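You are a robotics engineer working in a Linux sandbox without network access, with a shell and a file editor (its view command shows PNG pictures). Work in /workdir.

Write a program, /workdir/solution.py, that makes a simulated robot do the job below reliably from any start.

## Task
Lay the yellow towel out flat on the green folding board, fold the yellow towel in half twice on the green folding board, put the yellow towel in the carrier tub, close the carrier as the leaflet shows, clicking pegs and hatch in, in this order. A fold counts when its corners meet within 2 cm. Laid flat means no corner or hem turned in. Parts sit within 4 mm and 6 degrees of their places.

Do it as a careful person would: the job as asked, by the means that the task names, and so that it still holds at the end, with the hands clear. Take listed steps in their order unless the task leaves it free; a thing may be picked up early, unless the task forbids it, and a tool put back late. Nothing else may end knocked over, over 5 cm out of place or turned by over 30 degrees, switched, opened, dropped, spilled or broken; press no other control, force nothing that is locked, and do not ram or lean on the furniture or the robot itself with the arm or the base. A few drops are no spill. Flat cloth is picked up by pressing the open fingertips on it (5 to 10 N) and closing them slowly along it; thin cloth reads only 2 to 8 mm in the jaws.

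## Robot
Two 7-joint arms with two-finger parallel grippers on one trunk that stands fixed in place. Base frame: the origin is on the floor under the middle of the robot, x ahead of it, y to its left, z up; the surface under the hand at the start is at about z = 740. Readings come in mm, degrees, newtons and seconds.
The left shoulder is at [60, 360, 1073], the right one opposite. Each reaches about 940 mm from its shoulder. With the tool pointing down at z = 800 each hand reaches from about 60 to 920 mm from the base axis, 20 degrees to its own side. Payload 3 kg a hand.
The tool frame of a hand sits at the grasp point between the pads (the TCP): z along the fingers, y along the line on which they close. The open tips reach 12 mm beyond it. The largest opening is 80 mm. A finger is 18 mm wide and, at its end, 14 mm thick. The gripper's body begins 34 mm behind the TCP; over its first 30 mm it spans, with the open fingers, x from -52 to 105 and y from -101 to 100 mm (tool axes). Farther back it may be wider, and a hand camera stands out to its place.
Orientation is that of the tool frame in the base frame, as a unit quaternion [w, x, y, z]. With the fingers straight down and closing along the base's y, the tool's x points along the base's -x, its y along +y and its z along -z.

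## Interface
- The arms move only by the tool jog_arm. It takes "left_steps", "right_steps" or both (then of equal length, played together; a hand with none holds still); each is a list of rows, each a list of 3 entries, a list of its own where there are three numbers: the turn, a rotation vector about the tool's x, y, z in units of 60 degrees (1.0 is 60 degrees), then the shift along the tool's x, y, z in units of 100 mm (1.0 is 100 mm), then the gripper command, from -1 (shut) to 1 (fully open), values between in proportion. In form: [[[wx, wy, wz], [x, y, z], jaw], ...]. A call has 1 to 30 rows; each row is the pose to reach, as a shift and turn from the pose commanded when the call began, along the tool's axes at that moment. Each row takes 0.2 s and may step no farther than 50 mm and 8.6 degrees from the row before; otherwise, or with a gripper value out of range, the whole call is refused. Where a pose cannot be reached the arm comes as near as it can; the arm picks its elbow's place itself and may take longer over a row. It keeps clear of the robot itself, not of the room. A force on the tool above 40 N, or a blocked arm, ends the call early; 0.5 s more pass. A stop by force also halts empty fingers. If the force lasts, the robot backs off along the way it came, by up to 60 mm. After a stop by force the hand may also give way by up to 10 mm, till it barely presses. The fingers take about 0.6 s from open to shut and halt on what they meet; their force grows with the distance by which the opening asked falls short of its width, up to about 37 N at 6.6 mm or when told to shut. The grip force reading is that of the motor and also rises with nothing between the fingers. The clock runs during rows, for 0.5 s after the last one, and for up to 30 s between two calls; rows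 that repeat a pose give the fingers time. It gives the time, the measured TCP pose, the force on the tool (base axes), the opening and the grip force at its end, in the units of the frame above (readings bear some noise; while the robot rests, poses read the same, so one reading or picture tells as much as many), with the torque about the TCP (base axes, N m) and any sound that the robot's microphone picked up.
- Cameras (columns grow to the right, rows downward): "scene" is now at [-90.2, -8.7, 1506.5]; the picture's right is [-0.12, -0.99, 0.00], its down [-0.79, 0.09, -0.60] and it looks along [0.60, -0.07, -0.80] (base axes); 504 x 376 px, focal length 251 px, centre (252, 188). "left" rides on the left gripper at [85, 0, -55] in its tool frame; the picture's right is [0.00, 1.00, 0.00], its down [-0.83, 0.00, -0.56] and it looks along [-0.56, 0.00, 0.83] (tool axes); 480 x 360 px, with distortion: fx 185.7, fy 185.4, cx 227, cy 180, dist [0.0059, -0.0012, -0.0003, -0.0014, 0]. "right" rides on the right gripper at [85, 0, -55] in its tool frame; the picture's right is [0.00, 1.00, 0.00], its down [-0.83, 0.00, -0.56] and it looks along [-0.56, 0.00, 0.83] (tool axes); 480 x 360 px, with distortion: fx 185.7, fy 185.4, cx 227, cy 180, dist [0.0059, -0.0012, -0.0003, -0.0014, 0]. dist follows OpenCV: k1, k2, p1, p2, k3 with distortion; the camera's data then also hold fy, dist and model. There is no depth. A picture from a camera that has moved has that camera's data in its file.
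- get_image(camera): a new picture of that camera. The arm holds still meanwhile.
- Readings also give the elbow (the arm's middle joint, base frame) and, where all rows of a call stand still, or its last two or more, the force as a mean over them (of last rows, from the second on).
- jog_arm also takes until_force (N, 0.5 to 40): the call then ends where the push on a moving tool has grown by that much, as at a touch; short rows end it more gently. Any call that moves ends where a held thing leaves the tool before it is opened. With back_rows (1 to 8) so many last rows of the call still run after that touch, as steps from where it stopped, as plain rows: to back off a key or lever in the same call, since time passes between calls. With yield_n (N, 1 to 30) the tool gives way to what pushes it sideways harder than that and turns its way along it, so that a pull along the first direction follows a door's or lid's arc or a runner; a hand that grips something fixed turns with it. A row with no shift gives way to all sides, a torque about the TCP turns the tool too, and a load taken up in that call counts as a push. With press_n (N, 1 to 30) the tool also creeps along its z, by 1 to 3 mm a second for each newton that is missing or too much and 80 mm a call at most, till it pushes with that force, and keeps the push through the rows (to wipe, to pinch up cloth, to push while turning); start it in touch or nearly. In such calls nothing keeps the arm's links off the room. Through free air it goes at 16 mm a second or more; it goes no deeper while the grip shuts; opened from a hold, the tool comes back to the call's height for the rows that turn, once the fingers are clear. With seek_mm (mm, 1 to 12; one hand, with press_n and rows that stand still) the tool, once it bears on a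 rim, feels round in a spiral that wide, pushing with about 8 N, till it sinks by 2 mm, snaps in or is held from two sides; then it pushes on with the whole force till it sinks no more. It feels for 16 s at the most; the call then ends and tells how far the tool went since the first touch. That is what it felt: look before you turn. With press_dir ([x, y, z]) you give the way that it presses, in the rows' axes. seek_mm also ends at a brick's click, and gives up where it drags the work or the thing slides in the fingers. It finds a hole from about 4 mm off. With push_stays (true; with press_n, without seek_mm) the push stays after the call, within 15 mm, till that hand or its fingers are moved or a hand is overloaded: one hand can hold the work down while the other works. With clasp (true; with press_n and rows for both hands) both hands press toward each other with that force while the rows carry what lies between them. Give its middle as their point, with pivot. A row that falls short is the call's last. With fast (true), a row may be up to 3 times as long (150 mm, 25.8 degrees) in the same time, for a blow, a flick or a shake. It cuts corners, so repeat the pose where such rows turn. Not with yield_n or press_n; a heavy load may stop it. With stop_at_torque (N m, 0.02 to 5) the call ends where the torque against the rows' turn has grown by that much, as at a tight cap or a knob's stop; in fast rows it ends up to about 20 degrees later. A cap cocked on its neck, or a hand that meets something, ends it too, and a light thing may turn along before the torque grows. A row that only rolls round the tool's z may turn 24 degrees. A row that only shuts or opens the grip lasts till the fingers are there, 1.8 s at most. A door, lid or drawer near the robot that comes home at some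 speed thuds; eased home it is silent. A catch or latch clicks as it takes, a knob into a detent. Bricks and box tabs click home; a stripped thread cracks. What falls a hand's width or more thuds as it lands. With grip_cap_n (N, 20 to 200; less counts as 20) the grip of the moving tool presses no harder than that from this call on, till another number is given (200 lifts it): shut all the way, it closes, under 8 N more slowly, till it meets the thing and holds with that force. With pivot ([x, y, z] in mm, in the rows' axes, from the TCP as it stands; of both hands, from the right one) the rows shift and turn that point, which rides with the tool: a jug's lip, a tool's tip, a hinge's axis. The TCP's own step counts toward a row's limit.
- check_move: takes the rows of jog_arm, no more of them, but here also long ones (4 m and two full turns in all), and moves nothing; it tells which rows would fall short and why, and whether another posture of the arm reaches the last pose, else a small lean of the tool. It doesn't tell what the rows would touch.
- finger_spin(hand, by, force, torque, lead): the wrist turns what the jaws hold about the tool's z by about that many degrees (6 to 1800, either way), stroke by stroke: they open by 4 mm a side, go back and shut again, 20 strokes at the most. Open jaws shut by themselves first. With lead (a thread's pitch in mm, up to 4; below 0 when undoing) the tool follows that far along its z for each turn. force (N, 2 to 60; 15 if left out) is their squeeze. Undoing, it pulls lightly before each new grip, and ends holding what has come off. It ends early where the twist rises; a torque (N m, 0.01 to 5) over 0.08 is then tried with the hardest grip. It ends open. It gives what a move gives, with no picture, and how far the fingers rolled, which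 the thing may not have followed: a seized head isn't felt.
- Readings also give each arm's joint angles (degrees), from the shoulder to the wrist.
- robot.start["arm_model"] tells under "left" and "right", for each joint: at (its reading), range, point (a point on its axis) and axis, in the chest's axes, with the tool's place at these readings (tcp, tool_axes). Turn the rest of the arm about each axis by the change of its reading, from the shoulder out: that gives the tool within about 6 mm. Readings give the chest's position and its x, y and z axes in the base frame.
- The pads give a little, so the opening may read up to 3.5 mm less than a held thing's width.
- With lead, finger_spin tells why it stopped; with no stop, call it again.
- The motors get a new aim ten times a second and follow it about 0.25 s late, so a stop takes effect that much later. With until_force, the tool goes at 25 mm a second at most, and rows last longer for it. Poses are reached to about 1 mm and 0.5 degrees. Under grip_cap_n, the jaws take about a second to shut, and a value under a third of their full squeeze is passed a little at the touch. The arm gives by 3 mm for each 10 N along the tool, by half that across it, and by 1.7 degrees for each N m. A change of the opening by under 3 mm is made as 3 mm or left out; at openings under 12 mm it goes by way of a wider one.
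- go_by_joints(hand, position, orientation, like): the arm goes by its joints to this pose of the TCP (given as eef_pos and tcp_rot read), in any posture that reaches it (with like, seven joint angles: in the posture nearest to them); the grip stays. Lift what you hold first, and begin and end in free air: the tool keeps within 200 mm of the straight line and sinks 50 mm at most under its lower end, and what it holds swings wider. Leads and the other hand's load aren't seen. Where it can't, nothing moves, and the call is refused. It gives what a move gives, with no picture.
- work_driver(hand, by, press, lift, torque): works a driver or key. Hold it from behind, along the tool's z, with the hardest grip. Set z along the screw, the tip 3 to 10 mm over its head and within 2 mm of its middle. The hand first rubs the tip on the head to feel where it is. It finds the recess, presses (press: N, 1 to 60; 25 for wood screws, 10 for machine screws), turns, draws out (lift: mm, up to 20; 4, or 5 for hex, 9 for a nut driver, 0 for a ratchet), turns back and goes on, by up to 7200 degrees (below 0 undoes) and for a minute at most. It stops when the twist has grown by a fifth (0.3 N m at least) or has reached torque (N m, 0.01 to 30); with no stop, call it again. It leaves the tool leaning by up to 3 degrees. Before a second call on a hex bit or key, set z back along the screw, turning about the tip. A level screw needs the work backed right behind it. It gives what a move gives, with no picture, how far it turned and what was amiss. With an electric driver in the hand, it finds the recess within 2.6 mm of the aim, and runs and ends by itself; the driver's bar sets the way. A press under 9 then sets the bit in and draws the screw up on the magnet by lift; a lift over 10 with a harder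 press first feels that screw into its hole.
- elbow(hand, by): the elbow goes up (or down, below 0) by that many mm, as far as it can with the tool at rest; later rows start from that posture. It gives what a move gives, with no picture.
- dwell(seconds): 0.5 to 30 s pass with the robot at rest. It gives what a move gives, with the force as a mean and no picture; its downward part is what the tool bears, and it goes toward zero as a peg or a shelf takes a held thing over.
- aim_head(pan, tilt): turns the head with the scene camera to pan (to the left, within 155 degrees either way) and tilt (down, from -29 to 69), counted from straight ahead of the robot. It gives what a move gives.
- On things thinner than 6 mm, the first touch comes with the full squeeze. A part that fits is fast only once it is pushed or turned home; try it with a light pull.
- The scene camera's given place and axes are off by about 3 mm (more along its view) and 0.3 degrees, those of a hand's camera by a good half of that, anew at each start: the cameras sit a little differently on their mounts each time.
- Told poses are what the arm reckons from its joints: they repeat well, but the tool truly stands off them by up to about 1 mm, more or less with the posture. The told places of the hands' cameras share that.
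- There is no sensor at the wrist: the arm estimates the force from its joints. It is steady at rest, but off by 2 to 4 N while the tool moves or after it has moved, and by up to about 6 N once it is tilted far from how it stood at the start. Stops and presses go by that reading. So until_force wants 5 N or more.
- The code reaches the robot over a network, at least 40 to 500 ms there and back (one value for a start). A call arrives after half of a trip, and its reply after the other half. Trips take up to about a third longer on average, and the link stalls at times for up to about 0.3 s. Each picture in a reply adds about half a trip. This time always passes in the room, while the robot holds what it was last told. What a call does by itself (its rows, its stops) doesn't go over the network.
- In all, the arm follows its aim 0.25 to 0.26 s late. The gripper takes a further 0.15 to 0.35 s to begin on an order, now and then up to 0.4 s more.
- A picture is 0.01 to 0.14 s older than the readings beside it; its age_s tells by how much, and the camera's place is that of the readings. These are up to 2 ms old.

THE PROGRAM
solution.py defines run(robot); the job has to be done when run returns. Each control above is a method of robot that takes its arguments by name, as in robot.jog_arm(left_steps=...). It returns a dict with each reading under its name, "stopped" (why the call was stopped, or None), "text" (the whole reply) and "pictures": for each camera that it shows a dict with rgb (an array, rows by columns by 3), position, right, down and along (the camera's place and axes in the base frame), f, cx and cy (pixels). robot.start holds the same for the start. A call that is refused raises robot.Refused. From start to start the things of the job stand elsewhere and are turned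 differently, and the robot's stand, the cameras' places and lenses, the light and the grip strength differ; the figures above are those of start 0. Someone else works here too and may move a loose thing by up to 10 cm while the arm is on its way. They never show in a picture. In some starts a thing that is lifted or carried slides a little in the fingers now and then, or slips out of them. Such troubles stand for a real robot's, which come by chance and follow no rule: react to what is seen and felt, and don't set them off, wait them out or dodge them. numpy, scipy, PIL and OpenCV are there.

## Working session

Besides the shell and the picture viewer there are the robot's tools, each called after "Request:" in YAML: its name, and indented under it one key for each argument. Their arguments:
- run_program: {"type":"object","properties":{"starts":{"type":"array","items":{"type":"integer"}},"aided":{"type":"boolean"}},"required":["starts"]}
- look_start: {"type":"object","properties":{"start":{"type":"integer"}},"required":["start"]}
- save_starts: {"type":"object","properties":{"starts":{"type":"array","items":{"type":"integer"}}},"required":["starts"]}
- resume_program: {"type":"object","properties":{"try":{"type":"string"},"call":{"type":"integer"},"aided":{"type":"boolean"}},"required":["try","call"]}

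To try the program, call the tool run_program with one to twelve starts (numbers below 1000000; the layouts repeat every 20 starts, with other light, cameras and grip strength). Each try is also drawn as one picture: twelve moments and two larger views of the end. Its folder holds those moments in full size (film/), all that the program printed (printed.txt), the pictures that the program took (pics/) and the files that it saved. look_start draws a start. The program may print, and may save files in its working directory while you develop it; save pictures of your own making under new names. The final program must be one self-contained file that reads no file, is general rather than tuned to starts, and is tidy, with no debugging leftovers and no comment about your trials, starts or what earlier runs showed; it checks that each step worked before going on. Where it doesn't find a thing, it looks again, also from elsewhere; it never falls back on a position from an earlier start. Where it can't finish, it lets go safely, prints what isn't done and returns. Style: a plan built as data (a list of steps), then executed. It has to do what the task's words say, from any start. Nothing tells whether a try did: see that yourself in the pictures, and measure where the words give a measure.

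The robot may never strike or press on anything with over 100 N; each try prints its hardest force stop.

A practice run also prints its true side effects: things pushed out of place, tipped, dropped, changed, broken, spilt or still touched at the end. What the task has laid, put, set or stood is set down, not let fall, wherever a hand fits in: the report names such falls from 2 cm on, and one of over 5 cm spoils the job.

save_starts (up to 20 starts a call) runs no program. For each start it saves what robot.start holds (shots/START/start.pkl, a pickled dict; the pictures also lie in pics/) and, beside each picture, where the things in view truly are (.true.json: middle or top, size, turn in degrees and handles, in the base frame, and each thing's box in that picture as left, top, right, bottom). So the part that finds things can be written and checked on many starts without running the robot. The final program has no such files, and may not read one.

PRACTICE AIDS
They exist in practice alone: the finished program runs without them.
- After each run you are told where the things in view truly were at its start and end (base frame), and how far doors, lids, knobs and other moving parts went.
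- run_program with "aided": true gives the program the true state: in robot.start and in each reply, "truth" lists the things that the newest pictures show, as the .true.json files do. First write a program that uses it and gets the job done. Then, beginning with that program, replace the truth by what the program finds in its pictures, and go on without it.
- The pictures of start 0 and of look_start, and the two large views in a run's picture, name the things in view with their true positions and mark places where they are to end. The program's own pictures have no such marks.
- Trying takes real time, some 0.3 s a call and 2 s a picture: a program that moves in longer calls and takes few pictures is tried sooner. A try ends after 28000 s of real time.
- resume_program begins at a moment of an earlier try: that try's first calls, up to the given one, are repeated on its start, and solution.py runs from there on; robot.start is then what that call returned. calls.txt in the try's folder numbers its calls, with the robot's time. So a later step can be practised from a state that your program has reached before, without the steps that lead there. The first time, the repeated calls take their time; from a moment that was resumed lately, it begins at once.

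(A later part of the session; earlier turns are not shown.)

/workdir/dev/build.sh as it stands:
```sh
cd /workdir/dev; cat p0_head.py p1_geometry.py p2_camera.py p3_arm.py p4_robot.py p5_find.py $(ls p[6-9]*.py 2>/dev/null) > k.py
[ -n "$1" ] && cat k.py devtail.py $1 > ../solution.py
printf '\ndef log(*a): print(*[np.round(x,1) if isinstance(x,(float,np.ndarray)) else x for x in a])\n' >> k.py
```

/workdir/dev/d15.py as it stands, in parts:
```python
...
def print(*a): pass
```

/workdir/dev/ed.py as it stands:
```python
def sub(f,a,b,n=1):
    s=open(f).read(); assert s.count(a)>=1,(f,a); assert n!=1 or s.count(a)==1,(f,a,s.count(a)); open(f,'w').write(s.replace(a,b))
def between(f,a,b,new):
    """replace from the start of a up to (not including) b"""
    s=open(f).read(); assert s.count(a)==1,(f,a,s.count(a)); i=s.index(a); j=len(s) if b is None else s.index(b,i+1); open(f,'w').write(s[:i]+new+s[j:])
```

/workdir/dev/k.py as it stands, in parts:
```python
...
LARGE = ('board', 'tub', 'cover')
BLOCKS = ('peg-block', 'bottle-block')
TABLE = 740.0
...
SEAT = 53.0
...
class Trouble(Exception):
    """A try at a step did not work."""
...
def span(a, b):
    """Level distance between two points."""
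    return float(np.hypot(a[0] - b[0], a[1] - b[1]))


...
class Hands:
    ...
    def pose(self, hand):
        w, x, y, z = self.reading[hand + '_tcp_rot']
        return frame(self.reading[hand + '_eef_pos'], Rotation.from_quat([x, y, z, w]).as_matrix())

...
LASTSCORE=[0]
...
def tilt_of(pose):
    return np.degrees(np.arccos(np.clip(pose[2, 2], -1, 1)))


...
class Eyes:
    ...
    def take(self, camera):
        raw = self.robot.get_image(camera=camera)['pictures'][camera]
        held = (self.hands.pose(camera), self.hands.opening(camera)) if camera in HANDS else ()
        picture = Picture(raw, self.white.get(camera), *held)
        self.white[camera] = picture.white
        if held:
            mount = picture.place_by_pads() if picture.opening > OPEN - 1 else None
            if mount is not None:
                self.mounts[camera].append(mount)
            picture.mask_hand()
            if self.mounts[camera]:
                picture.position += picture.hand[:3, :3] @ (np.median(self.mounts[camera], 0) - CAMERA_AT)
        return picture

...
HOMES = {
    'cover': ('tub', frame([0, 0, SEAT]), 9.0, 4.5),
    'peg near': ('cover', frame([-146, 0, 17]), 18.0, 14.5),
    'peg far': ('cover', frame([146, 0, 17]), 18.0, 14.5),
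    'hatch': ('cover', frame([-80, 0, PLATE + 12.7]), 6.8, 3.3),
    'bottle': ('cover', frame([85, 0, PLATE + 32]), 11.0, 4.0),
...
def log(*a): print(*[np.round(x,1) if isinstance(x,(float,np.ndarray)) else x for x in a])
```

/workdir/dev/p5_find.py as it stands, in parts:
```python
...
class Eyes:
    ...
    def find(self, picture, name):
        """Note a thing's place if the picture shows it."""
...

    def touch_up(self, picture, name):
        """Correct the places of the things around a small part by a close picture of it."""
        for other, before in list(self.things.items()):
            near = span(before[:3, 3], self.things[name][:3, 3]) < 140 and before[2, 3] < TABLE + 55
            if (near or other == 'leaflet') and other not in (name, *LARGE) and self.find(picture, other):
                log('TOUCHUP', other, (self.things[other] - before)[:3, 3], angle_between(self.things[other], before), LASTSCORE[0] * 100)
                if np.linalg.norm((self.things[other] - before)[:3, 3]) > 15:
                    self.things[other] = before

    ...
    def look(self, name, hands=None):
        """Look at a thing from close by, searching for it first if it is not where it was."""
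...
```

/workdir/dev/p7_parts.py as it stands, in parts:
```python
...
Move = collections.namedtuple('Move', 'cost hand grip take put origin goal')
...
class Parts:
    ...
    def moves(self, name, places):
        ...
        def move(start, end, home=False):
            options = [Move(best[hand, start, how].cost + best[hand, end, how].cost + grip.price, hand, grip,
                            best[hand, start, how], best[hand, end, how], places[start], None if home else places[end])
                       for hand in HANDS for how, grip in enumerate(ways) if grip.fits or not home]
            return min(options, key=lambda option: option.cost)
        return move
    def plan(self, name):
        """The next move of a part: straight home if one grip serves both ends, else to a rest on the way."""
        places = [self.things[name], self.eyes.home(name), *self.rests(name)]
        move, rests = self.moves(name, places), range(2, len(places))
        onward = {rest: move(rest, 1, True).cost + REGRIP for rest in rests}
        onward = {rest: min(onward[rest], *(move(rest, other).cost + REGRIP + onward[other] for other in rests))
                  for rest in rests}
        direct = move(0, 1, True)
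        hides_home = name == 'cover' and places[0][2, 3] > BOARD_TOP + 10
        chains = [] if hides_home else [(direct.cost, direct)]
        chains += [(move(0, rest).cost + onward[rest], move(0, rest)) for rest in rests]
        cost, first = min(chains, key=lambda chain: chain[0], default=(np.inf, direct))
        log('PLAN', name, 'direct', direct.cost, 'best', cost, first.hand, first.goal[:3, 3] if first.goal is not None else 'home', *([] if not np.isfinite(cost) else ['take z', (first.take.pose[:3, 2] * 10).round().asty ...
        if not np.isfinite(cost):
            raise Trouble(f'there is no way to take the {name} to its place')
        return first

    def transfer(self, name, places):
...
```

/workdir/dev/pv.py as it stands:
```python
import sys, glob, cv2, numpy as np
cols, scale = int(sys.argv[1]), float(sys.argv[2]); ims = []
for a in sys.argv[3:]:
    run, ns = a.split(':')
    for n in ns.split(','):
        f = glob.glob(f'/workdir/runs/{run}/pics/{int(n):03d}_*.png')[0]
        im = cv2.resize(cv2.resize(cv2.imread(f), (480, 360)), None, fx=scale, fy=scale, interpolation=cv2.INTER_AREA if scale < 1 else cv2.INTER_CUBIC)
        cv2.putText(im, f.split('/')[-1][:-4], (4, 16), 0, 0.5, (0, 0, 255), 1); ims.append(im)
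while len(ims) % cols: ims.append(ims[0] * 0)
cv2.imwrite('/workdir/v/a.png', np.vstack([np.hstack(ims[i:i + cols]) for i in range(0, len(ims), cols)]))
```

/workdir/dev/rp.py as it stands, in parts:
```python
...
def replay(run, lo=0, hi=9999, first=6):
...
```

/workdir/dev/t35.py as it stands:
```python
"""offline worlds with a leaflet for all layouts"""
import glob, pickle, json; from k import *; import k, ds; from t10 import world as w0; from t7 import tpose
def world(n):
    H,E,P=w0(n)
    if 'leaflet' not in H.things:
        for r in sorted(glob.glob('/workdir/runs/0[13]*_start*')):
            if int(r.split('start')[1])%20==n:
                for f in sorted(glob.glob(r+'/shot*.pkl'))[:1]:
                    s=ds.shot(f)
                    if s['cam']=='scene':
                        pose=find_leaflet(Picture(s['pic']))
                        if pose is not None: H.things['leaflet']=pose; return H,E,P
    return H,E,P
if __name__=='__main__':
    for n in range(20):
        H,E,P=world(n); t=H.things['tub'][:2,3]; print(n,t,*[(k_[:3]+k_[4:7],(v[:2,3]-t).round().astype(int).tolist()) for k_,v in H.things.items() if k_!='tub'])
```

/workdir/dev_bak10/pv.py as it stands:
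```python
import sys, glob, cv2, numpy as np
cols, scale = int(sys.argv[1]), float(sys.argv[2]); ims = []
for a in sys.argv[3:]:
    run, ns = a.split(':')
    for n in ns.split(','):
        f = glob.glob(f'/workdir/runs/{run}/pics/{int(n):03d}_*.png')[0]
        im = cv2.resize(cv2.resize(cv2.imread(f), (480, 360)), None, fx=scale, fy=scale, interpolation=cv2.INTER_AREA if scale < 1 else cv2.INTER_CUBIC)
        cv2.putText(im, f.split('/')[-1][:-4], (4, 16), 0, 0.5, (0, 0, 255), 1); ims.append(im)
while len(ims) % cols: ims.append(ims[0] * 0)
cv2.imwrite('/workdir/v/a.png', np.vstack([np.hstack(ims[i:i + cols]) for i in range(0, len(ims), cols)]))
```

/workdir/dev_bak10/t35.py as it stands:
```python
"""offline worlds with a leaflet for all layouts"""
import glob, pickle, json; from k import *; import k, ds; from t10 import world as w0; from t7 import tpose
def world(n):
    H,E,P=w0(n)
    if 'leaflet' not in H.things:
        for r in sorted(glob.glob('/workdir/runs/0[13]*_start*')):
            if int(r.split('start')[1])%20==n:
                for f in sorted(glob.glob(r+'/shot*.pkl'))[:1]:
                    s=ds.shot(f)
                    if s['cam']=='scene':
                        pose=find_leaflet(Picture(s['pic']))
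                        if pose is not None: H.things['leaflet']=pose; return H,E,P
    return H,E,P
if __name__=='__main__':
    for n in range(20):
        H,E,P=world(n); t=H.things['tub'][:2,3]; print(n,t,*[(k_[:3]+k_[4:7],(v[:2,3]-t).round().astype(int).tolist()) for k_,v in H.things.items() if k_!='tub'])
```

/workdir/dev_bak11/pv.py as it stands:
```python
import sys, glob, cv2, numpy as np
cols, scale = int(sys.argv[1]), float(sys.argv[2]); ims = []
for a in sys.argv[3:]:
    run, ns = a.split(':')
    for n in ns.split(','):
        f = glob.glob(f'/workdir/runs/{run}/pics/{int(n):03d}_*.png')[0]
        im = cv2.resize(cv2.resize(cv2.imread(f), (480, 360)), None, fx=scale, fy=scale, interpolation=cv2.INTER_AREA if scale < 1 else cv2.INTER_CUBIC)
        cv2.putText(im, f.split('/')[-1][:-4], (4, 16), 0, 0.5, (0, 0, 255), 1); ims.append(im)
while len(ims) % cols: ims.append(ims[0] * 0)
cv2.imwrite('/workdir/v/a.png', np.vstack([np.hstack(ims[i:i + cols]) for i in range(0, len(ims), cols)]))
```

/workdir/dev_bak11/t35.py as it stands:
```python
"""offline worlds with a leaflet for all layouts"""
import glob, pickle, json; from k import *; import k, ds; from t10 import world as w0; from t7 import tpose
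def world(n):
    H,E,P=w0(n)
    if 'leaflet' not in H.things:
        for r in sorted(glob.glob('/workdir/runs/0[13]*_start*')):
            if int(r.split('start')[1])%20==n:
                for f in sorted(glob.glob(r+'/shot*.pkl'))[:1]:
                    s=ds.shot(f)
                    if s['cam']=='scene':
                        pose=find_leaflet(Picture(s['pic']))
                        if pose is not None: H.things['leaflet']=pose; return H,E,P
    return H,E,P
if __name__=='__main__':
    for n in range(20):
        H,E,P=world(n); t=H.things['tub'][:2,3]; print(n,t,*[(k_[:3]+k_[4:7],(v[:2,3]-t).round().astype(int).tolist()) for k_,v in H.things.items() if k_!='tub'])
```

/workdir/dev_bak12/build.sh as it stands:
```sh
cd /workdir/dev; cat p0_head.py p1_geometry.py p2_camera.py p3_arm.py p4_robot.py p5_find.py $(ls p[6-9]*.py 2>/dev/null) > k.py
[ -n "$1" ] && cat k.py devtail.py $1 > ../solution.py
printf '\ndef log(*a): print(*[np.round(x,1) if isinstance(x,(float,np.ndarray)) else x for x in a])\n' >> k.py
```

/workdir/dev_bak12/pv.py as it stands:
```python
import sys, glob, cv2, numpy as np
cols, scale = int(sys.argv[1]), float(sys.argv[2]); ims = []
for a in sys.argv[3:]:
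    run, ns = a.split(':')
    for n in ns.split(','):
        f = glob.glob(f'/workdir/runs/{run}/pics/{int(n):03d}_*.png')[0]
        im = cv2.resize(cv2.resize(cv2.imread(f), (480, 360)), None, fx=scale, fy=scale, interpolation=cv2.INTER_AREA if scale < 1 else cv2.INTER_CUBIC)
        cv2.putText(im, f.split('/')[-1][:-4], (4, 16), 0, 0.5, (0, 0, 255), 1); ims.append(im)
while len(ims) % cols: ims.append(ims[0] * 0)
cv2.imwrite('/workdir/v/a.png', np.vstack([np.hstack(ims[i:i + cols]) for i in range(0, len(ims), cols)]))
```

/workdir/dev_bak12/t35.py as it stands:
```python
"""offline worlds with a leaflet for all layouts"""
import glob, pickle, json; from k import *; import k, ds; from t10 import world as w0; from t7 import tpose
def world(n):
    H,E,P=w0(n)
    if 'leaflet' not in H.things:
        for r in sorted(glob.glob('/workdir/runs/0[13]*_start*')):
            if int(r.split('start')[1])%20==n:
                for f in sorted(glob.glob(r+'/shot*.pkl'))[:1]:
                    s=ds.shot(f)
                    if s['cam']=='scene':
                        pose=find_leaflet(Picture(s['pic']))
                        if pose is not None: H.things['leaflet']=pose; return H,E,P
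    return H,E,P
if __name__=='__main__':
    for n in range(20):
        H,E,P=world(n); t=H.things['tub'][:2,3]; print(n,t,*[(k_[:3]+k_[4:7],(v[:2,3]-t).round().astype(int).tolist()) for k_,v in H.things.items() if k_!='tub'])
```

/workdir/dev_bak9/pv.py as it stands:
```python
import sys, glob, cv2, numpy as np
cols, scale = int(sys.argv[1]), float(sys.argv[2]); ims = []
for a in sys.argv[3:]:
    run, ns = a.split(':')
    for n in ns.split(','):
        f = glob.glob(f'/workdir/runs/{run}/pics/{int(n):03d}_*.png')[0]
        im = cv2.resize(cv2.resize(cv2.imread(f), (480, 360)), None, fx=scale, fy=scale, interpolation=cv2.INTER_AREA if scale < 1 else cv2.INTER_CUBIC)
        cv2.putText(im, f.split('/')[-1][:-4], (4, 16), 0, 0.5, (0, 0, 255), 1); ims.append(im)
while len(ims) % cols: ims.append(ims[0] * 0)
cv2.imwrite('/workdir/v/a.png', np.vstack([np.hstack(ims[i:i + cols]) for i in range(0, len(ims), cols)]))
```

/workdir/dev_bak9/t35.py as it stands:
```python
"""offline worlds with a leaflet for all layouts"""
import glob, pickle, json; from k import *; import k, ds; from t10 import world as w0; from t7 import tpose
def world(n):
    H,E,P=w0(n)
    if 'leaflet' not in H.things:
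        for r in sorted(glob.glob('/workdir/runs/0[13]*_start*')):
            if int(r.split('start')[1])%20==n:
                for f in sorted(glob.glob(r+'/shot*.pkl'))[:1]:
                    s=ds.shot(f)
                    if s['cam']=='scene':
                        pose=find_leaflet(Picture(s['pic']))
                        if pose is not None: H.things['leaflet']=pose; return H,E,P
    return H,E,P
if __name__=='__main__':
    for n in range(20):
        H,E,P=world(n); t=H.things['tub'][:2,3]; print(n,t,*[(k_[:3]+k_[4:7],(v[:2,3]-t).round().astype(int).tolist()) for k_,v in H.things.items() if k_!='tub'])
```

```bash
cd /workdir; grep -vE "^#[0-9]+ t[0-9]+ go_|picture" runs/083_start308/log.txt | cut -c1-220 | head -90; grep -E "PLAN|SHORT|CORR" runs/082_start301/log.txt | cut -c1-200;  grep -A8 CORR runs/082_start301/log.txt | head -10 | cut -c1-150
```

```text
#2 t679 jog l [695.8,227.1,912.2] F [0,1,-2] op 79.7 g 0 J [19,28,-8,104,5,48,9]  
THINGS ('leaflet', [708.0, 35.0, 740.0]) ('board', [448.0, 97.0, 740.0]) ('cover', [451.0, 428.0, 793.0]) ('tub', [451.0, 428.0, 740.0]) ('peg-block', [636.0, 313.0, 740.0]) ('bottle-block', [635.0, -128.0, 740.0]) ('hat
== click the far peg in 21
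#25 t726 jog l [697.7,226.1,844.5] F [4,2,1] op 79.7 g 0 J [17,35,-5,104,5,42,9]  
TOUCHUP leaflet [1.9,-5.6,0.] 0.4 96.4
TOUCHUP peg-block [-1.8,0.8,0.] 0.6 78.3
PLAN peg far direct inf best 4.2 left [488.5,507.4,876.] take z [3,-1,-10] 1.5 put z [-2,0,-10] 0.0 w 35 53
#27 t732 jog l [697.8,227.,911.7] F [2,1,-2] op 79.7 g 0 J [17,28,-6,104,4,48,9]  
#29 t735 jog l [706.1,221.2,821.3] F [0,1,-1] op 79.7 g 0 J [10,36,2,114,13,13,-26]  
CORR peg far [0.4,-0.1,0.] 0.6 89.3
#31 t737 jog l [707.2,220.4,820.6] F [1,1,0] op 52.7 g 0 J [10,36,2,114,13,14,-26]  
#32 t739 jog l [707.,220.5,780.9] F [2,1,-1] op 52.7 g 0 J [9,41,4,112,13,10,-28]  {'until_force': 12}
#33 t741 jog l [707.6,220.4,768.6] F [0,2,3] op 52.7 g 0 J [9,43,4,111,13,9,-27]  {'until_force': 10}
    | stopped in row 6 (left hand): the force on the tool changed by as much as was asked; the commanded pose now lies on the row's line, as far along as the tool got
SHORT [0.7,-0.4,12.9] [0.5,1.8,2.9]
#34 t742 jog l [706.7,220.9,768.4] F [1,1,1] op 52.7 g 0 J [9,43,4,111,13,9,-28]  
TROUBLE Trouble('the left hand does not get down to the peg far') 
#35 t743 jog l [706.2,221.4,798.1] F [1,0,-2] op 52.7 g 0 J [9,39,4,113,12,11,-27]  
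== click the far peg in 35
#36 t745 jog l [706.3,221.4,798.1] F [1,0,-2] op 79.7 g 0 J [10,39,3,113,13,11,-26]  
#37 t746 jog l [706.7,221.3,900.] F [1,0,-2] op 79.7 g 0 J [11,26,1,116,11,21,-24]  
#41 t752 jog l [696.4,227.9,845.2] F [-1,-1,-2] op 79.7 g 0 J [17,34,-6,105,5,41,9]  
TOUCHUP leaflet [0.5,-0.,0.] 0.1 92.9
TOUCHUP peg-block [0.1,0.3,0.] 0.1 78.3
PLAN peg far direct inf best 5.3 left [550.,506.7,876.] take z [2,-4,-9] 0.3 put z [4,-2,-9] 0.2 w 8 72.0
#43 t761 jog l [697.4,228.2,912.6] F [4,1,-2] op 79.7 g 0 J [17,28,-6,104,4,48,9]  
#45 t765 jog l [715.4,234.3,820.3] F [1,0,-2] op 79.7 g 0 J [17,37,-8,108,54,27,88]  
CORR peg far [0.4,-0.4,0.] 0.5 88.6
#47 t767 jog l [716.9,234.1,821.9] F [0,0,-3] op 71.6 g 0 J [18,37,-8,107,54,27,88]  
#48 t769 jog l [716.1,235.5,782.5] F [0,2,0] op 71.6 g 0 J [15,42,-5,105,58,25,84]  {'until_force': 12}
#49 t771 jog l [716.4,233.8,755.2] F [0,2,-2] op 71.6 g 0 J [15,46,-4,103,59,23,83]  {'until_force': 10}
#50 t795 jog l [716.2,234.2,756.6] F [1,1,0] op 16.4 g 28 J [14,46,-4,103,59,24,82]  
#51 t798 jog l [715.7,234.2,799.7] F [1,3,-3] op 14.6 g 42 J [17,40,-6,107,56,25,86]  
#52 t800 jog l [715.6,235.,902.] F [0,3,-3] op 11.8 g 42 J [21,28,-12,111,46,32,97]  
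#54 t804 jog l [550.9,513.6,903.4] F [1,2,-4] op 10.5 g 42 J [-10,7,-8,140,54,24,84]  {'until_force': 7}
    | stopped in row 9 (left hand): the force on the tool changed by as much as was asked; the commanded pose now lies on the row's line, as far along as the tool got
#55 t806 jog l [550.4,513.6,903.5] F [1,2,-3] op 71.9 g 0 J [-10,7,-8,141,54,23,85]  
#56 t808 jog l [550.7,514.,948.7] F [1,2,-4] op 71.9 g 0 J [-9,1,-9,142,44,28,94]  
#57 t809 jog l [550.7,514.3,949.1] F [1,2,-3] op 80.0 g 0 J [-10,1,-9,141,44,28,94]  
PLAN peg far direct 0.9 best 0.9 left home take z [7,-7,-3] 0.8 put z [-3,0,-9] 0.1 w 20.0 40.0
#61 t822 jog l [503.4,550.5,923.4] F [1,1,-3] op 80.0 g 0 J [-34,13,-10,139,82,74,-140]  
CORR peg far [0.2,0.3,0.] 0.0 91.1
#63 t824 jog l [505.,550.4,923.2] F [1,1,-4] op 40.0 g 0 J [-34,13,-10,139,82,74,-140]  
#64 t826 jog l [521.4,535.,898.3] F [2,1,-2] op 40.0 g 0 J [-32,17,-8,137,86,72,-144]  {'until_force': 12}
#65 t828 jog l [532.5,522.3,880.9] F [2,3,-2] op 40.0 g 0 J [-32,20,-7,136,89,71,-145]  {'until_force': 10}
#66 t831 jog l [532.4,522.3,880.8] F [2,2,-2] op 18.6 g 39 J [-32,20,-7,136,89,71,-145]  
#67 t833 jog l [532.,523.,925.3] F [2,0,-1] op 18.6 g 39 J [-31,13,-7,138,86,71,-140]  
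#68 t834 jog l [532.2,523.2,960.] F [1,2,-3] op 18.6 g 39 J [-31,8,-7,139,85,71,-135]  
#70 t840 jog l [602.,428.4,859.] F [1,2,-1] op 18.6 g 39 J [-3,27,-4,111,0,61,-6]  
LINE peg far [-1.7,0.4,-0.] 0.1 95.8
#72 t846 jog l [600.5,428.2,819.7] F [2,2,0] op 18.6 g 40 J [-3,31,-4,111,0,57,-6]  {'until_force': 7}
    | stopped in row 25 (left hand): the force on the tool changed by as much as was asked; the commanded pose now lies on the row's line, as far along as the tool got
LACK [0.7,-0.1,0.8] [2.1,2.,0.] [-30.,10.,-11.]
#73 t848 jog l [600.4,428.2,818.4] F [-3,2,18] op 18.6 g 39 J [-3,32,-4,111,0,57,-6]  {'press_n': 17, 'press_dir': [-0.3444585213398184, -0.0016186209349634112, 0.9388001422787784]}
    | heard: snap
PUSH 17 {} [600.4,428.2,818.4]
LACK [0.6,-0.1,-0.5]
#74 t850 jog l [600.4,428.1,818.4] F [2,2,-1] op 39.4 g 0 J [-3,32,-4,112,0,57,-6]  
#75 t852 jog l [599.7,428.2,856.5] F [0,2,-1] op 39.4 g 0 J [-3,27,-4,112,-1,61,-6]  
== click the hatch in 75
#76 t853 jog l [599.7,428.2,856.4] F [0,2,-1] op 79.4 g 0 J [-3,27,-4,112,-1,61,-6]  
#77 t855 jog l [599.,428.4,924.2] F [0,1,-3] op 79.4 g 0 J [-3,20,-4,111,-1,69,-6]  
#83 t865 jog r [641.3,-144.5,869.6] F [-1,-2,-1] op 79.7 g 0 J [23,36,-5,96,9,66,14]  
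TOUCHUP bottle-block [-0.2,1.7,0.] 0.2 80.6
TOUCHUP bottle [-14.,52.1,25.] 165.0 70.8
PLAN hatch direct inf best inf left home
TROUBLE Trouble('there is no way to take the hatch to its place') 
#85 t869 jog r [641.1,-144.2,899.] F [0,-1,-2] op 79.7 g 0 J [24,33,-6,95,9,69,14]  
== click the hatch in 85
#93 t888 jog r [646.4,-159.7,876.6] F [0,-1,-1] op 79.7 g 0 J [23,35,-6,96,9,67,13]  
TOUCHUP bottle-block [0.,-0.2,0.] 0.1 79.0
TOUCHUP bottle [-17.2,48.4,25.] 173.4 72.1
PLAN hatch direct inf best inf left home
TROUBLE Trouble('there is no way to take the hatch to its place') 
#95 t892 jog r [646.4,-159.7,905.8] F [-1,-1,-3] op 79.7 g 0 J [23,32,-6,95,9,70,13]  
== click the hatch in 95
#103 t914 jog r [647.2,-158.4,876.] F [-1,0,0] op 79.7 g 0 J [22,35,-6,95,9,67,13]  
TOUCHUP bottle-block [0.,0.,0.] 0.1 80.6
TOUCHUP bottle [-16.9,48.8,25.] 166.9 72.7
PLAN hatch direct inf best inf left home
TROUBLE Trouble('there is no way to take the hatch to its place') 
#105 t919 jog r [646.7,-158.5,906.] F [1,-1,-3] op 79.7 g 0 J [23,32,-6,95,8,70,13]  
== click the hatch in 105
#113 t939 jog r [646.1,-158.7,876.4] F [-1,0,-1] op 79.7 g 0 J [22,35,-6,96,9,66,12]  
TOUCHUP bottle-block [-0.,0.,0.] 0.1 79.0
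TOUCHUP bottle [-17.,48.8,25.] 171.0 71.8
PLAN hatch direct inf best inf left home
TROUBLE Trouble('there is no way to take the hatch to its place') 
#115 t943 jog r [645.6,-159.,906.8] F [0,0,-3] op 79.7 g 0 J [22,32,-6,95,9,69,13]  
== click the hatch in 115
PLAN bottle direct inf best 5.4 right [539.6,-26.4,773.] take z [6,4,-7] 0.7 put z [2,-7,-7] 0.3 w 26 80.0
CORR bottle [-2.7,0.4,0.] 1.1 83.2
PLAN bottle direct 0.6 best 0.6 left home take z [-1,6,-8] 0.3 put z [-7,-5,-6] 0.3 w 34.0 54.0
CORR bottle [-0.2,-1.3,0.] 0.2 90.5
CORR bottle [-2.7,0.4,0.] 1.1 83.2
#30 t881 jog r [858.2,-432.7,815.4] F [5,-2,2] op 79.8 g 0 J [2,57,-12,77,85,32,78]  
#31 t884 jog r [874.8,-424.,779.5] F [2,-1,2] op 79.8 g 0 J [2,64,-12,69,84,31,80]  {'until_force': 12}
#32 t886 jog r [884.,-418.2,757.1] F [2,-2,2] op 79.8 g 0 J [2,69,-11,64,84,30,81]  {'until_force': 10}
#33 t891 jog r [884.1,-418.,757.4] F [2,-2,2] op 32.9 g 28 J [2,69,-11,64,84,30,81]  
#34 t893 jog r [884.4,-418.,801.8] F [4,-3,2] op 32.9 g 28 J [4,64,-14,68,83,32,84]  
#35 t896 jog r [884.9,-418.1,1073.5] F [3,-1,2] op 32.9 g 29 J [11,40,-26,75,64,45,107]  
#36 go_by_joints REFUSED it found no way there; nothing moved [53,28,-5,99,-37,81,-47]
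#37 t899 go_ r [713.8,-119.9,965.] F [2,-1,0] op 32.9 g 29 J [32,34,-16,87,14,63,30]  
--
```

```bash
cd /workdir; python3 - <<'EOF'
import glob,re,numpy as np,collections
tot=collections.Counter(); big=[]
for f in sorted(glob.glob('runs/0[5-8]*/log.txt')):
    for l in open(f):
        if l.startswith('TOUCHUP'):
            m=re.match(r'TOUCHUP (.*) \[(.*)\] (\S+) (\S+)',l); v=np.array([float(x) for x in m[2].split(',')]); tot[m[1]]+=1
            if np.linalg.norm(v)>15: big.append((f.split('/')[1],m[1],v.round().tolist(),m[3],m[4]))
print(tot); print(*big,sep='\n')
EOF
grep THINGS runs/083_start308/log.txt | cut -c200-; cd dev; export OMP_NUM_THREADS=1 OPENBLAS_NUM_THREADS=1; (timeout 200 python3 t110.py hatch 105 0 50 > /tmp/b.txt 2>&1 &) ; timeout 200 python3 t110.py hatch 105 50 100; sleep 3; cat /tmp/b.txt
```

```text
Counter({'leaflet': 177, 'peg-block': 54, 'bottle-block': 52, 'bottle': 38, 'peg far': 17, 'hatch': 1})
('069_start268', 'leaflet', [23.0, -11.0, 0.0], '0.4', '95.7')
('069_start268', 'leaflet', [25.0, -1.0, 0.0], '0.3', '96.6')
('069_start268', 'leaflet', [25.0, -1.0, 0.0], '0.3', '96.6')
('069_start268', 'leaflet', [24.0, -11.0, 0.0], '0.3', '96.4')
('069_start268', 'leaflet', [20.0, -3.0, 0.0], '0.4', '80.6')
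('069_start268', 'leaflet', [19.0, -3.0, 0.0], '0.4', '75.0')
('069_start268', 'leaflet', [22.0, -3.0, 0.0], '0.3', '100.0')
('069_start268', 'leaflet', [25.0, -2.0, 0.0], '0.4', '100.0')
('083_start308', 'bottle', [-14.0, 52.0, 25.0], '165.0', '70.8')
('083_start308', 'bottle', [-17.0, 48.0, 25.0], '173.4', '72.1')
('083_start308', 'bottle', [-17.0, 49.0, 25.0], '166.9', '72.7')
('083_start308', 'bottle', [-17.0, 49.0, 25.0], '171.0', '71.8')
('083_start308', 'bottle', [-17.0, 49.0, 25.0], '159.0', '71.9')
('083_start308', 'bottle', [-17.0, 49.0, 25.0], '158.8', '72.2')
-128.0, 740.0]) ('hatch', [629.0, -144.0, 775.0]) ('peg near', [305.0, 428.0, 810.0]) ('bottle', [650.0, -138.0, 779.0]) ('peg far', [714.0, 227.0, 750.0])
hatch ok 1.0 time 190
```

```bash
cd /workdir/dev; cat > /tmp/e.py <<'EOF'
from ed import *
f='p7_parts.py'
sub(f,'''            options = [Move(best[hand, start, how].cost + best[hand, end, how].cost + grip.price, hand, grip,
                            best[hand, start, how], best[hand, end, how], places[start], None if home else places[end])
                       for hand in HANDS for how, grip in enumerate(ways) if grip.fits or not home]
''','''            high = places[end][2, 3] > TABLE + SEAT
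            options = [Move(best[hand, start, how].cost + best[hand, end, how].cost + grip.price, hand, grip,
                            best[hand, start, how], best[hand, end, how], places[start], None if home else places[end])
                       for hand in HANDS for how, grip in enumerate(ways)
                       if (grip.fits or not home) and not (grip.play and high)]
''')
sub(f,'''        if not np.isfinite(cost):
            raise Trouble(f'there is no way to take the {name} to its place')
''','''        if not np.isfinite(cost):
            self.eyes.look_around(name)
            raise Trouble(f'there is no way to take the {name} to its place')
''')
f='p5_find.py'
sub(f,'''    def touch_up(self, picture, name):
        """Correct the places of the things around a small part by a close picture of it."""
        for other, before in list(self.things.items()):
            near = span(before[:3, 3], self.things[name][:3, 3]) < 140 and before[2, 3] < TABLE + 55
            if (near or other == 'leaflet') and other not in (name, *LARGE) and self.find(picture, other):
''','''    def neighbours(self, name):
        """The small things that lie near a part."""
        return [other for other, pose in self.things.items() if other not in (name, 'leaflet', *LARGE)
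                and span(pose[:3, 3], self.things[name][:3, 3]) < 140 and pose[2, 3] < TABLE + 55]

    def look_around(self, name):
        for other in self.neighbours(name):
            self.look(other)

    def touch_up(self, picture, name):
        """Correct the places of the things around a small part by a close picture of it."""
        for other in self.things.keys() & {'leaflet', *self.neighbours(name)} - {name}:
            before = self.things[other]
            if self.find(picture, other):
''')
sub(f,"if np.linalg.norm((self.things[other] - before)[:3, 3]) > 15:","if np.linalg.norm((self.things[other] - before)[:3, 3]) > (35 if other == 'leaflet' else 15):")
sub(f,"for other in self.things.keys() & {'leaflet', *self.neighbours(name)} - {name}:","for other in ['leaflet'] * ('leaflet' in self.things) + self.neighbours(name):")
EOF
PYTHONPATH=. python3 /tmp/e.py; sh build.sh; cd ..; cat runs/080_start303/printed.txt; ls runs/080_start303/pics/*.png | tail -32 | xargs -n1 basename | tr '\n' ' '
```

```text
Could not click the far peg in: the peg far is not in the jaws as it should be.
Could not click the hatch in: the right hand was stopped in row 6 (right hand): the force on the tool changed by as much as was asked; the commanded pose now lies on the row's line, as far along as the tool got.
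Could not click the hatch in: the hatch does not go in.
The job is done.
221_right.png 227_left.png 231_left.png 246_left.png 252_right.png 262_right.png 270_right.png 277_left.png 281_left.png 293_left.png 296_left.png 300_left.png 305_left.png 318_left.png 322_left.png 331_left.png 340_left.png 344_right.png 348_right.png 357_left.png 362_right.png 366_right.png 376_right.png 393_left.png 398_right.png 403_right.png 412_right.png 423_right.png 427_right.png 431_right.png 440_right.png 451_left.png 
```

```bash
cd /workdir; python3 dev/pv.py 3 1 080_start303:340,344,348,357,362,366,376,393,398,403,412,423; cat runs/080_start303/pics/348_right.json | cut -c1-400; awk 'NR>=300' runs/080_start303/calls.txt | tr '\n' ';' | sed 's/ s /:/g; s/jog_arm/j/g; s/go_by_joints/g/g; s/get_image/PIC/g' | cut -c1-1500
```

```text
{"position": [581.6, -325.9, 886.3], "right": [0.0014, 1.0, -0.0021], "down": [0.6529, 0.0006, 0.7574], "along": [0.7574, -0.0024, -0.6529], "f": 185.7, "cx": 227.0, "cy": 180.0, "fy": 185.4, "dist": [0.0059, -0.0012, -0.0003, -0.0014, 0], "model": "radial", "age_s": 0.032}
300 646.0:j;301 648.0:g;302 649.1:j;303 649.2:PIC;304 650.8:j;305 652.9:j;306 654.9:j;307 656.3:j;308 657.8:j;309 661.2:g;310 665.5:g;311 665.6:PIC;312 670.2:g;313 671.4:j;314 674.6:g;315 675.7:j;316 675.8:PIC;317 682.5:j;318 684.4:g;319 685.5:j;320 685.6:PIC;321 687.1:j;322 689.4:j;323 691.2:j;324 694.1:j;325 696.1:j;326 697.5:j;327 700.8:g;328 701.9:j;329 702.0:PIC;330 705.8:j;331 708.0:j;332 710.3:j;333 727.1:j;334 729.7:j;335 731.1:j;336 734.2:g;337 736.0:j;338 739.4:j;339 741.3:j;340 742.7:j;341 744.2:j;342 745.5:j;343 749.3:g;344 753.5:g;345 753.6:PIC;346 758.2:g;347 760.2:j;348 763.4:g;349 764.2:j;350 764.4:PIC;351 770.3:j;352 771.8:g;353 772.8:j;354 773.0:PIC;355 774.4:j;356 776.6:j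;357 778.4:j;358 781.3:j;359 783.3:j;360 784.7:j;361 787.0:g;362 788.1:j;363 788.2:PIC;364 792.5:j;365 794.8:j;366 797.0:j;367 799.2:j;368 801.5:j;369 803.7:j;370 805.2:j;371 806.6:j;372 807.7:j;373 811.3:g;374 811.5:PIC;375 814.5:g;376 815.6:j;377 815.7:PIC;378 824.5:j;379 826.9:g;380 827.8:j;381 828.0:PIC;382 829.6:j;383 831.7:j;384 833.5:j;385 836.0:j;386 838.0:j;387 839.2:j;388 841.9:g;389 843.5:j;390 843.6:PIC;391 849.8:j;392 852.1:j;393 855.5:j;394 857.3:j;395 858.8:j;396 860.0:j;397 862.7:g;398 866.0:g;399 870.3:g;400 870.5:PIC;401 875.0:g;
```

View /workdir/v/a.png

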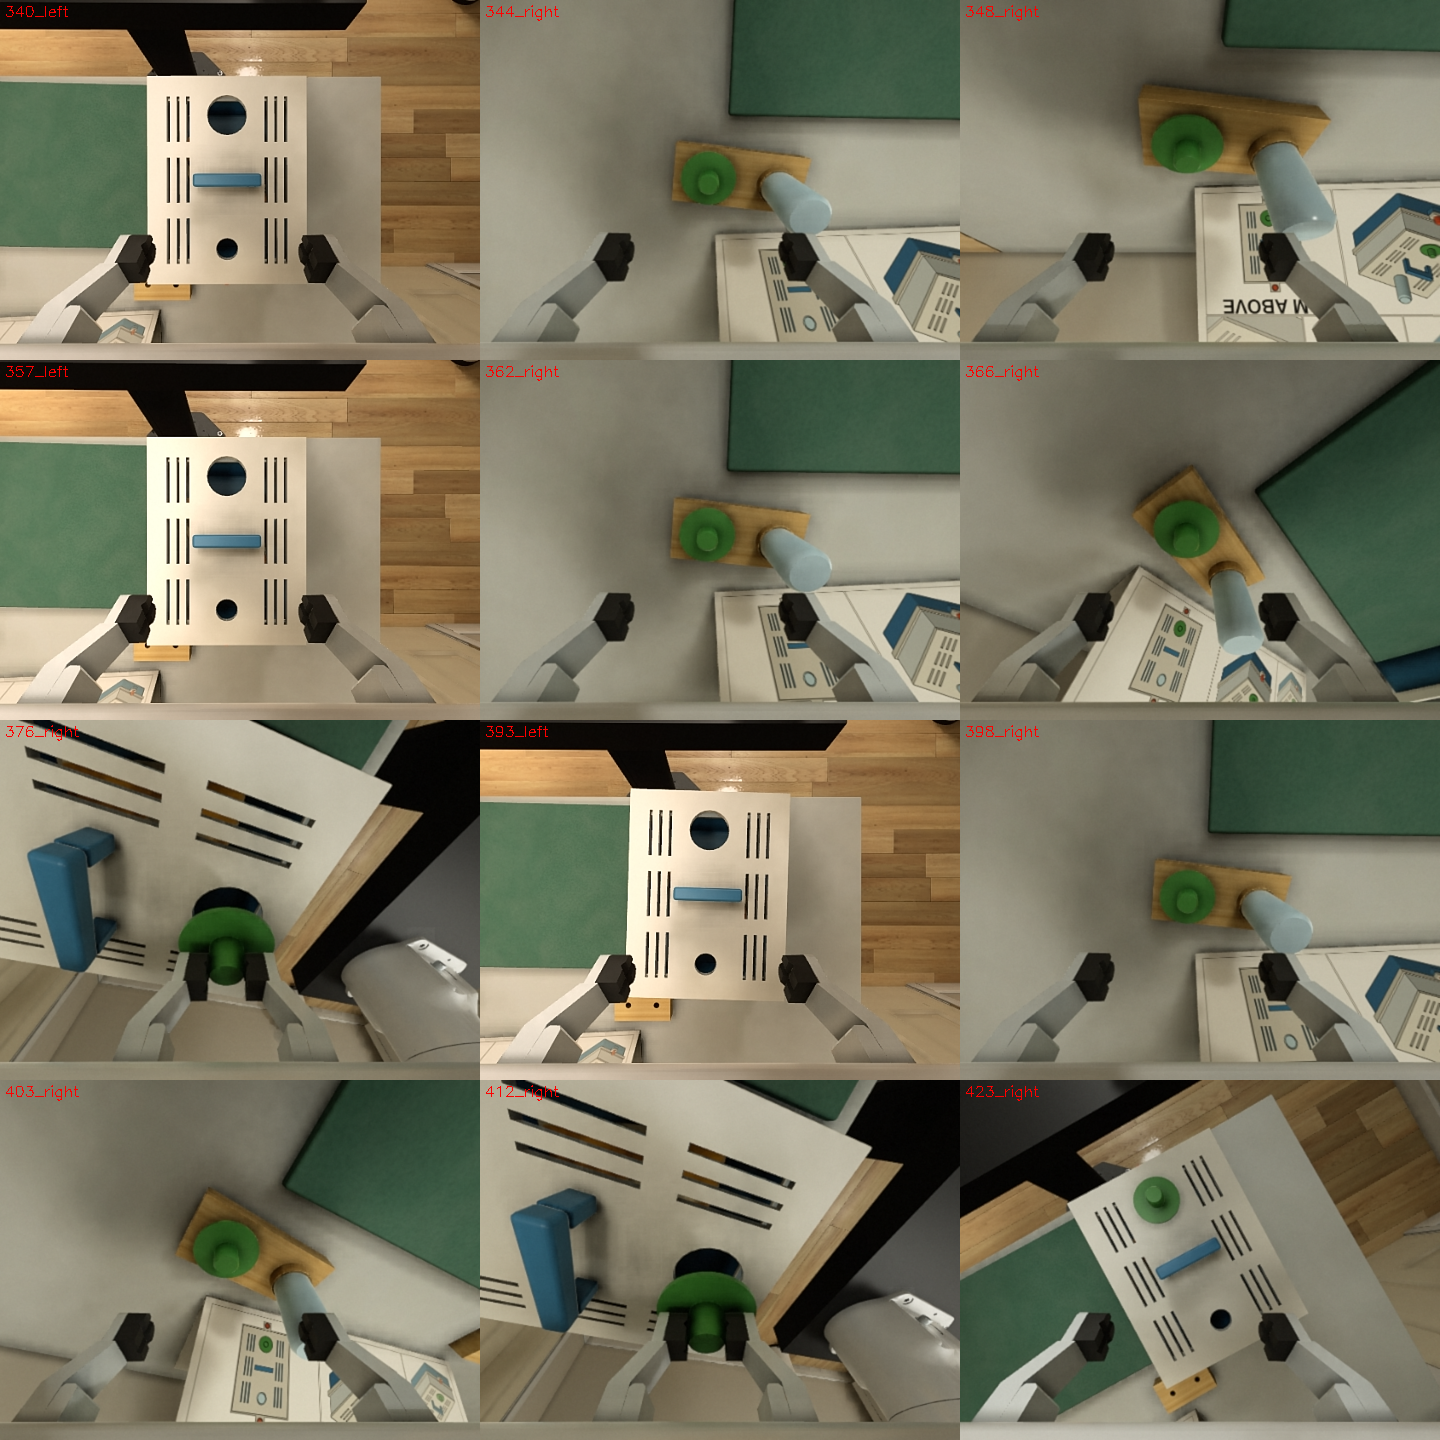

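```bash
cd /workdir/dev; cat > t113.py <<'EOF'
from rp import *
import glob,os
k.log=lambda *a:None
runs=sys.argv[1:]
for run in runs:
    out=[]
    names=['leaflet', *LARGE, *BLOCKS, *list(HOMES)[1:]]
    missing=set(names)
    for c,(n,cam,pic,E) in enumerate(replay(run,0,-1,3),1):
        for name in names:
            if name not in ('board','tub') or name in missing:
                if E.find(pic,name):
                    missing.discard(name)
                    if name=='bottle': p=E.things[name]; out.append(f"{cam[0]} {p[:3,3].round().astype(int).tolist()} t{tilt_of(p):.0f} s{k.LASTSCORE[0]:.2f}")
                elif name=='bottle': out.append(f'{cam[0]} - {k.LASTSCORE[0]:.2f}')
    b=E.things.get('bottle-block'); 
    print(run, ' | '.join(out), '| blk', None if b is None else b[:2,3].round().astype(int).tolist(), 'missing',missing,flush=True)
EOF
export OMP_NUM_THREADS=1 OPENBLAS_NUM_THREADS=1; cd ../runs; A=$(ls -d 080_*); B=$(ls -d 071_*); cd ../dev; (python3 t113.py $B > /tmp/b.txt 2>&1 &); python3 t113.py $A; sleep 6; cat /tmp/b.txt
```

```text
080_start298 s [691, 40, 757] t90 s0.60 | l [684, 38, 757] t90 s0.80 | r [686, 39, 757] t90 s0.80 | blk [740, -181] missing set()
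080_start299 s [789, -409, 757] t90 s0.64 | l - -0.20 | r - 0.26 | blk [733, -269] missing set()
080_start300 s [657, 18, 757] t90 s0.62 | l [658, 13, 757] t90 s0.78 | r [655, 19, 757] t90 s0.84 | blk [652, -252] missing set()
080_start301 s [825, -407, 757] t90 s0.61 | l - -0.08 | r - 0.38 | blk [741, -248] missing set()
080_start302 s [789, 171, 757] t90 s0.65 | l [784, 165, 757] t90 s0.85 | r [784, 169, 757] t90 s0.77 | blk [791, -117] missing set()
080_start303 s [749, -267, 757] t90 s0.64 | l - -0.30 | r [723, -260, 757] t90 s0.71 | blk [680, -293] missing set()
080_start304 s [508, -444, 830] t90 s0.68 | l [780, -154, 757] t90 s0.64 | r [780, -154, 757] t90 s0.79 | blk [747, -288] missing {'peg far'}
080_start305 s [772, 99, 757] t90 s0.59 | l [769, 92, 757] t90 s0.65 | r [772, 97, 757] t90 s0.62 | blk [790, -124] missing {'peg far', 'peg near'}
080_start307 s [808, 95, 757] t90 s0.60 | l [789, 86, 757] t90 s0.58 | r [799, 96, 757] t90 s0.66 | blk None missing {'bottle-block', 'peg far'}
080_start308 s [709, -97, 757] t90 s0.62 | l [649, -139, 779] t90 s0.66 | r [635, -86, 804] t0 s0.68 | blk [634, -128] missing set()
080_start309 s [649, -118, 757] t90 s0.62 | l [646, -116, 757] t90 s0.80 | r [644, -114, 757] t90 s0.80 | blk [635, -262] missing set()
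080_start310 s [719, -147, 757] t90 s0.65 | l [702, -154, 757] t90 s0.86 | r [705, -147, 757] t90 s0.80 | blk [701, -281] missing set()
071_start287 s [796, 107, 757] t90 s0.64 | l [786, 78, 757] t90 s0.58 | r [799, 98, 757] t90 s0.69 | blk None missing {'bottle-block', 'peg far'}
071_start288 s [441, -245, 830] t90 s0.49 | l [645, -136, 779] t90 s0.64 | r [634, -86, 804] t0 s0.69 | blk [634, -126] missing set()
071_start289 s [653, -108, 757] t90 s0.56 | l [644, -117, 757] t90 s0.83 | r [644, -115, 757] t90 s0.78 | blk [635, -262] missing set()
071_start290 s [709, -148, 757] t90 s0.57 | l [703, -152, 757] t90 s0.85 | r [706, -150, 757] t90 s0.81 | blk [702, -283] missing set()
071_start291 s [786, -281, 757] t90 s0.54 | l [781, -291, 757] t90 s0.75 | r [787, -286, 757] t90 s0.86 | blk [687, -218] missing set()
071_start292 s - 0.42 | l - 0.44 | r [763, 68, 757] t90 s0.84 | blk [810, -138] missing set()
071_start293 s [635, -362, 757] t90 s0.71 | l - -0.17 | r [624, -362, 757] t90 s0.79 | blk [643, -208] missing set()
071_start294 s [748, 146, 757] t90 s0.58 | l [738, 142, 757] t90 s0.80 | r [739, 143, 757] t90 s0.84 | blk [759, -156] missing {'peg far'}
071_start295 s [631, -79, 757] t90 s0.50 | l [628, -84, 757] t90 s0.65 | r [629, -85, 757] t90 s0.77 | blk [635, -318] missing set()
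071_start296 s [746, -139, 757] t90 s0.63 | l [731, -148, 757] t90 s0.83 | r [731, -149, 757] t90 s0.86 | blk [683, -317] missing set()
071_start297 s [748, -277, 757] t90 s0.55 | l [741, -274, 757] t90 s0.78 | r [740, -272, 757] t90 s0.81 | blk [634, -219] missing set()
071_start306 s [756, 28, 757] t90 s0.69 | l - -0.04 | r - 0.30 | blk [750, -323] missing set()
```

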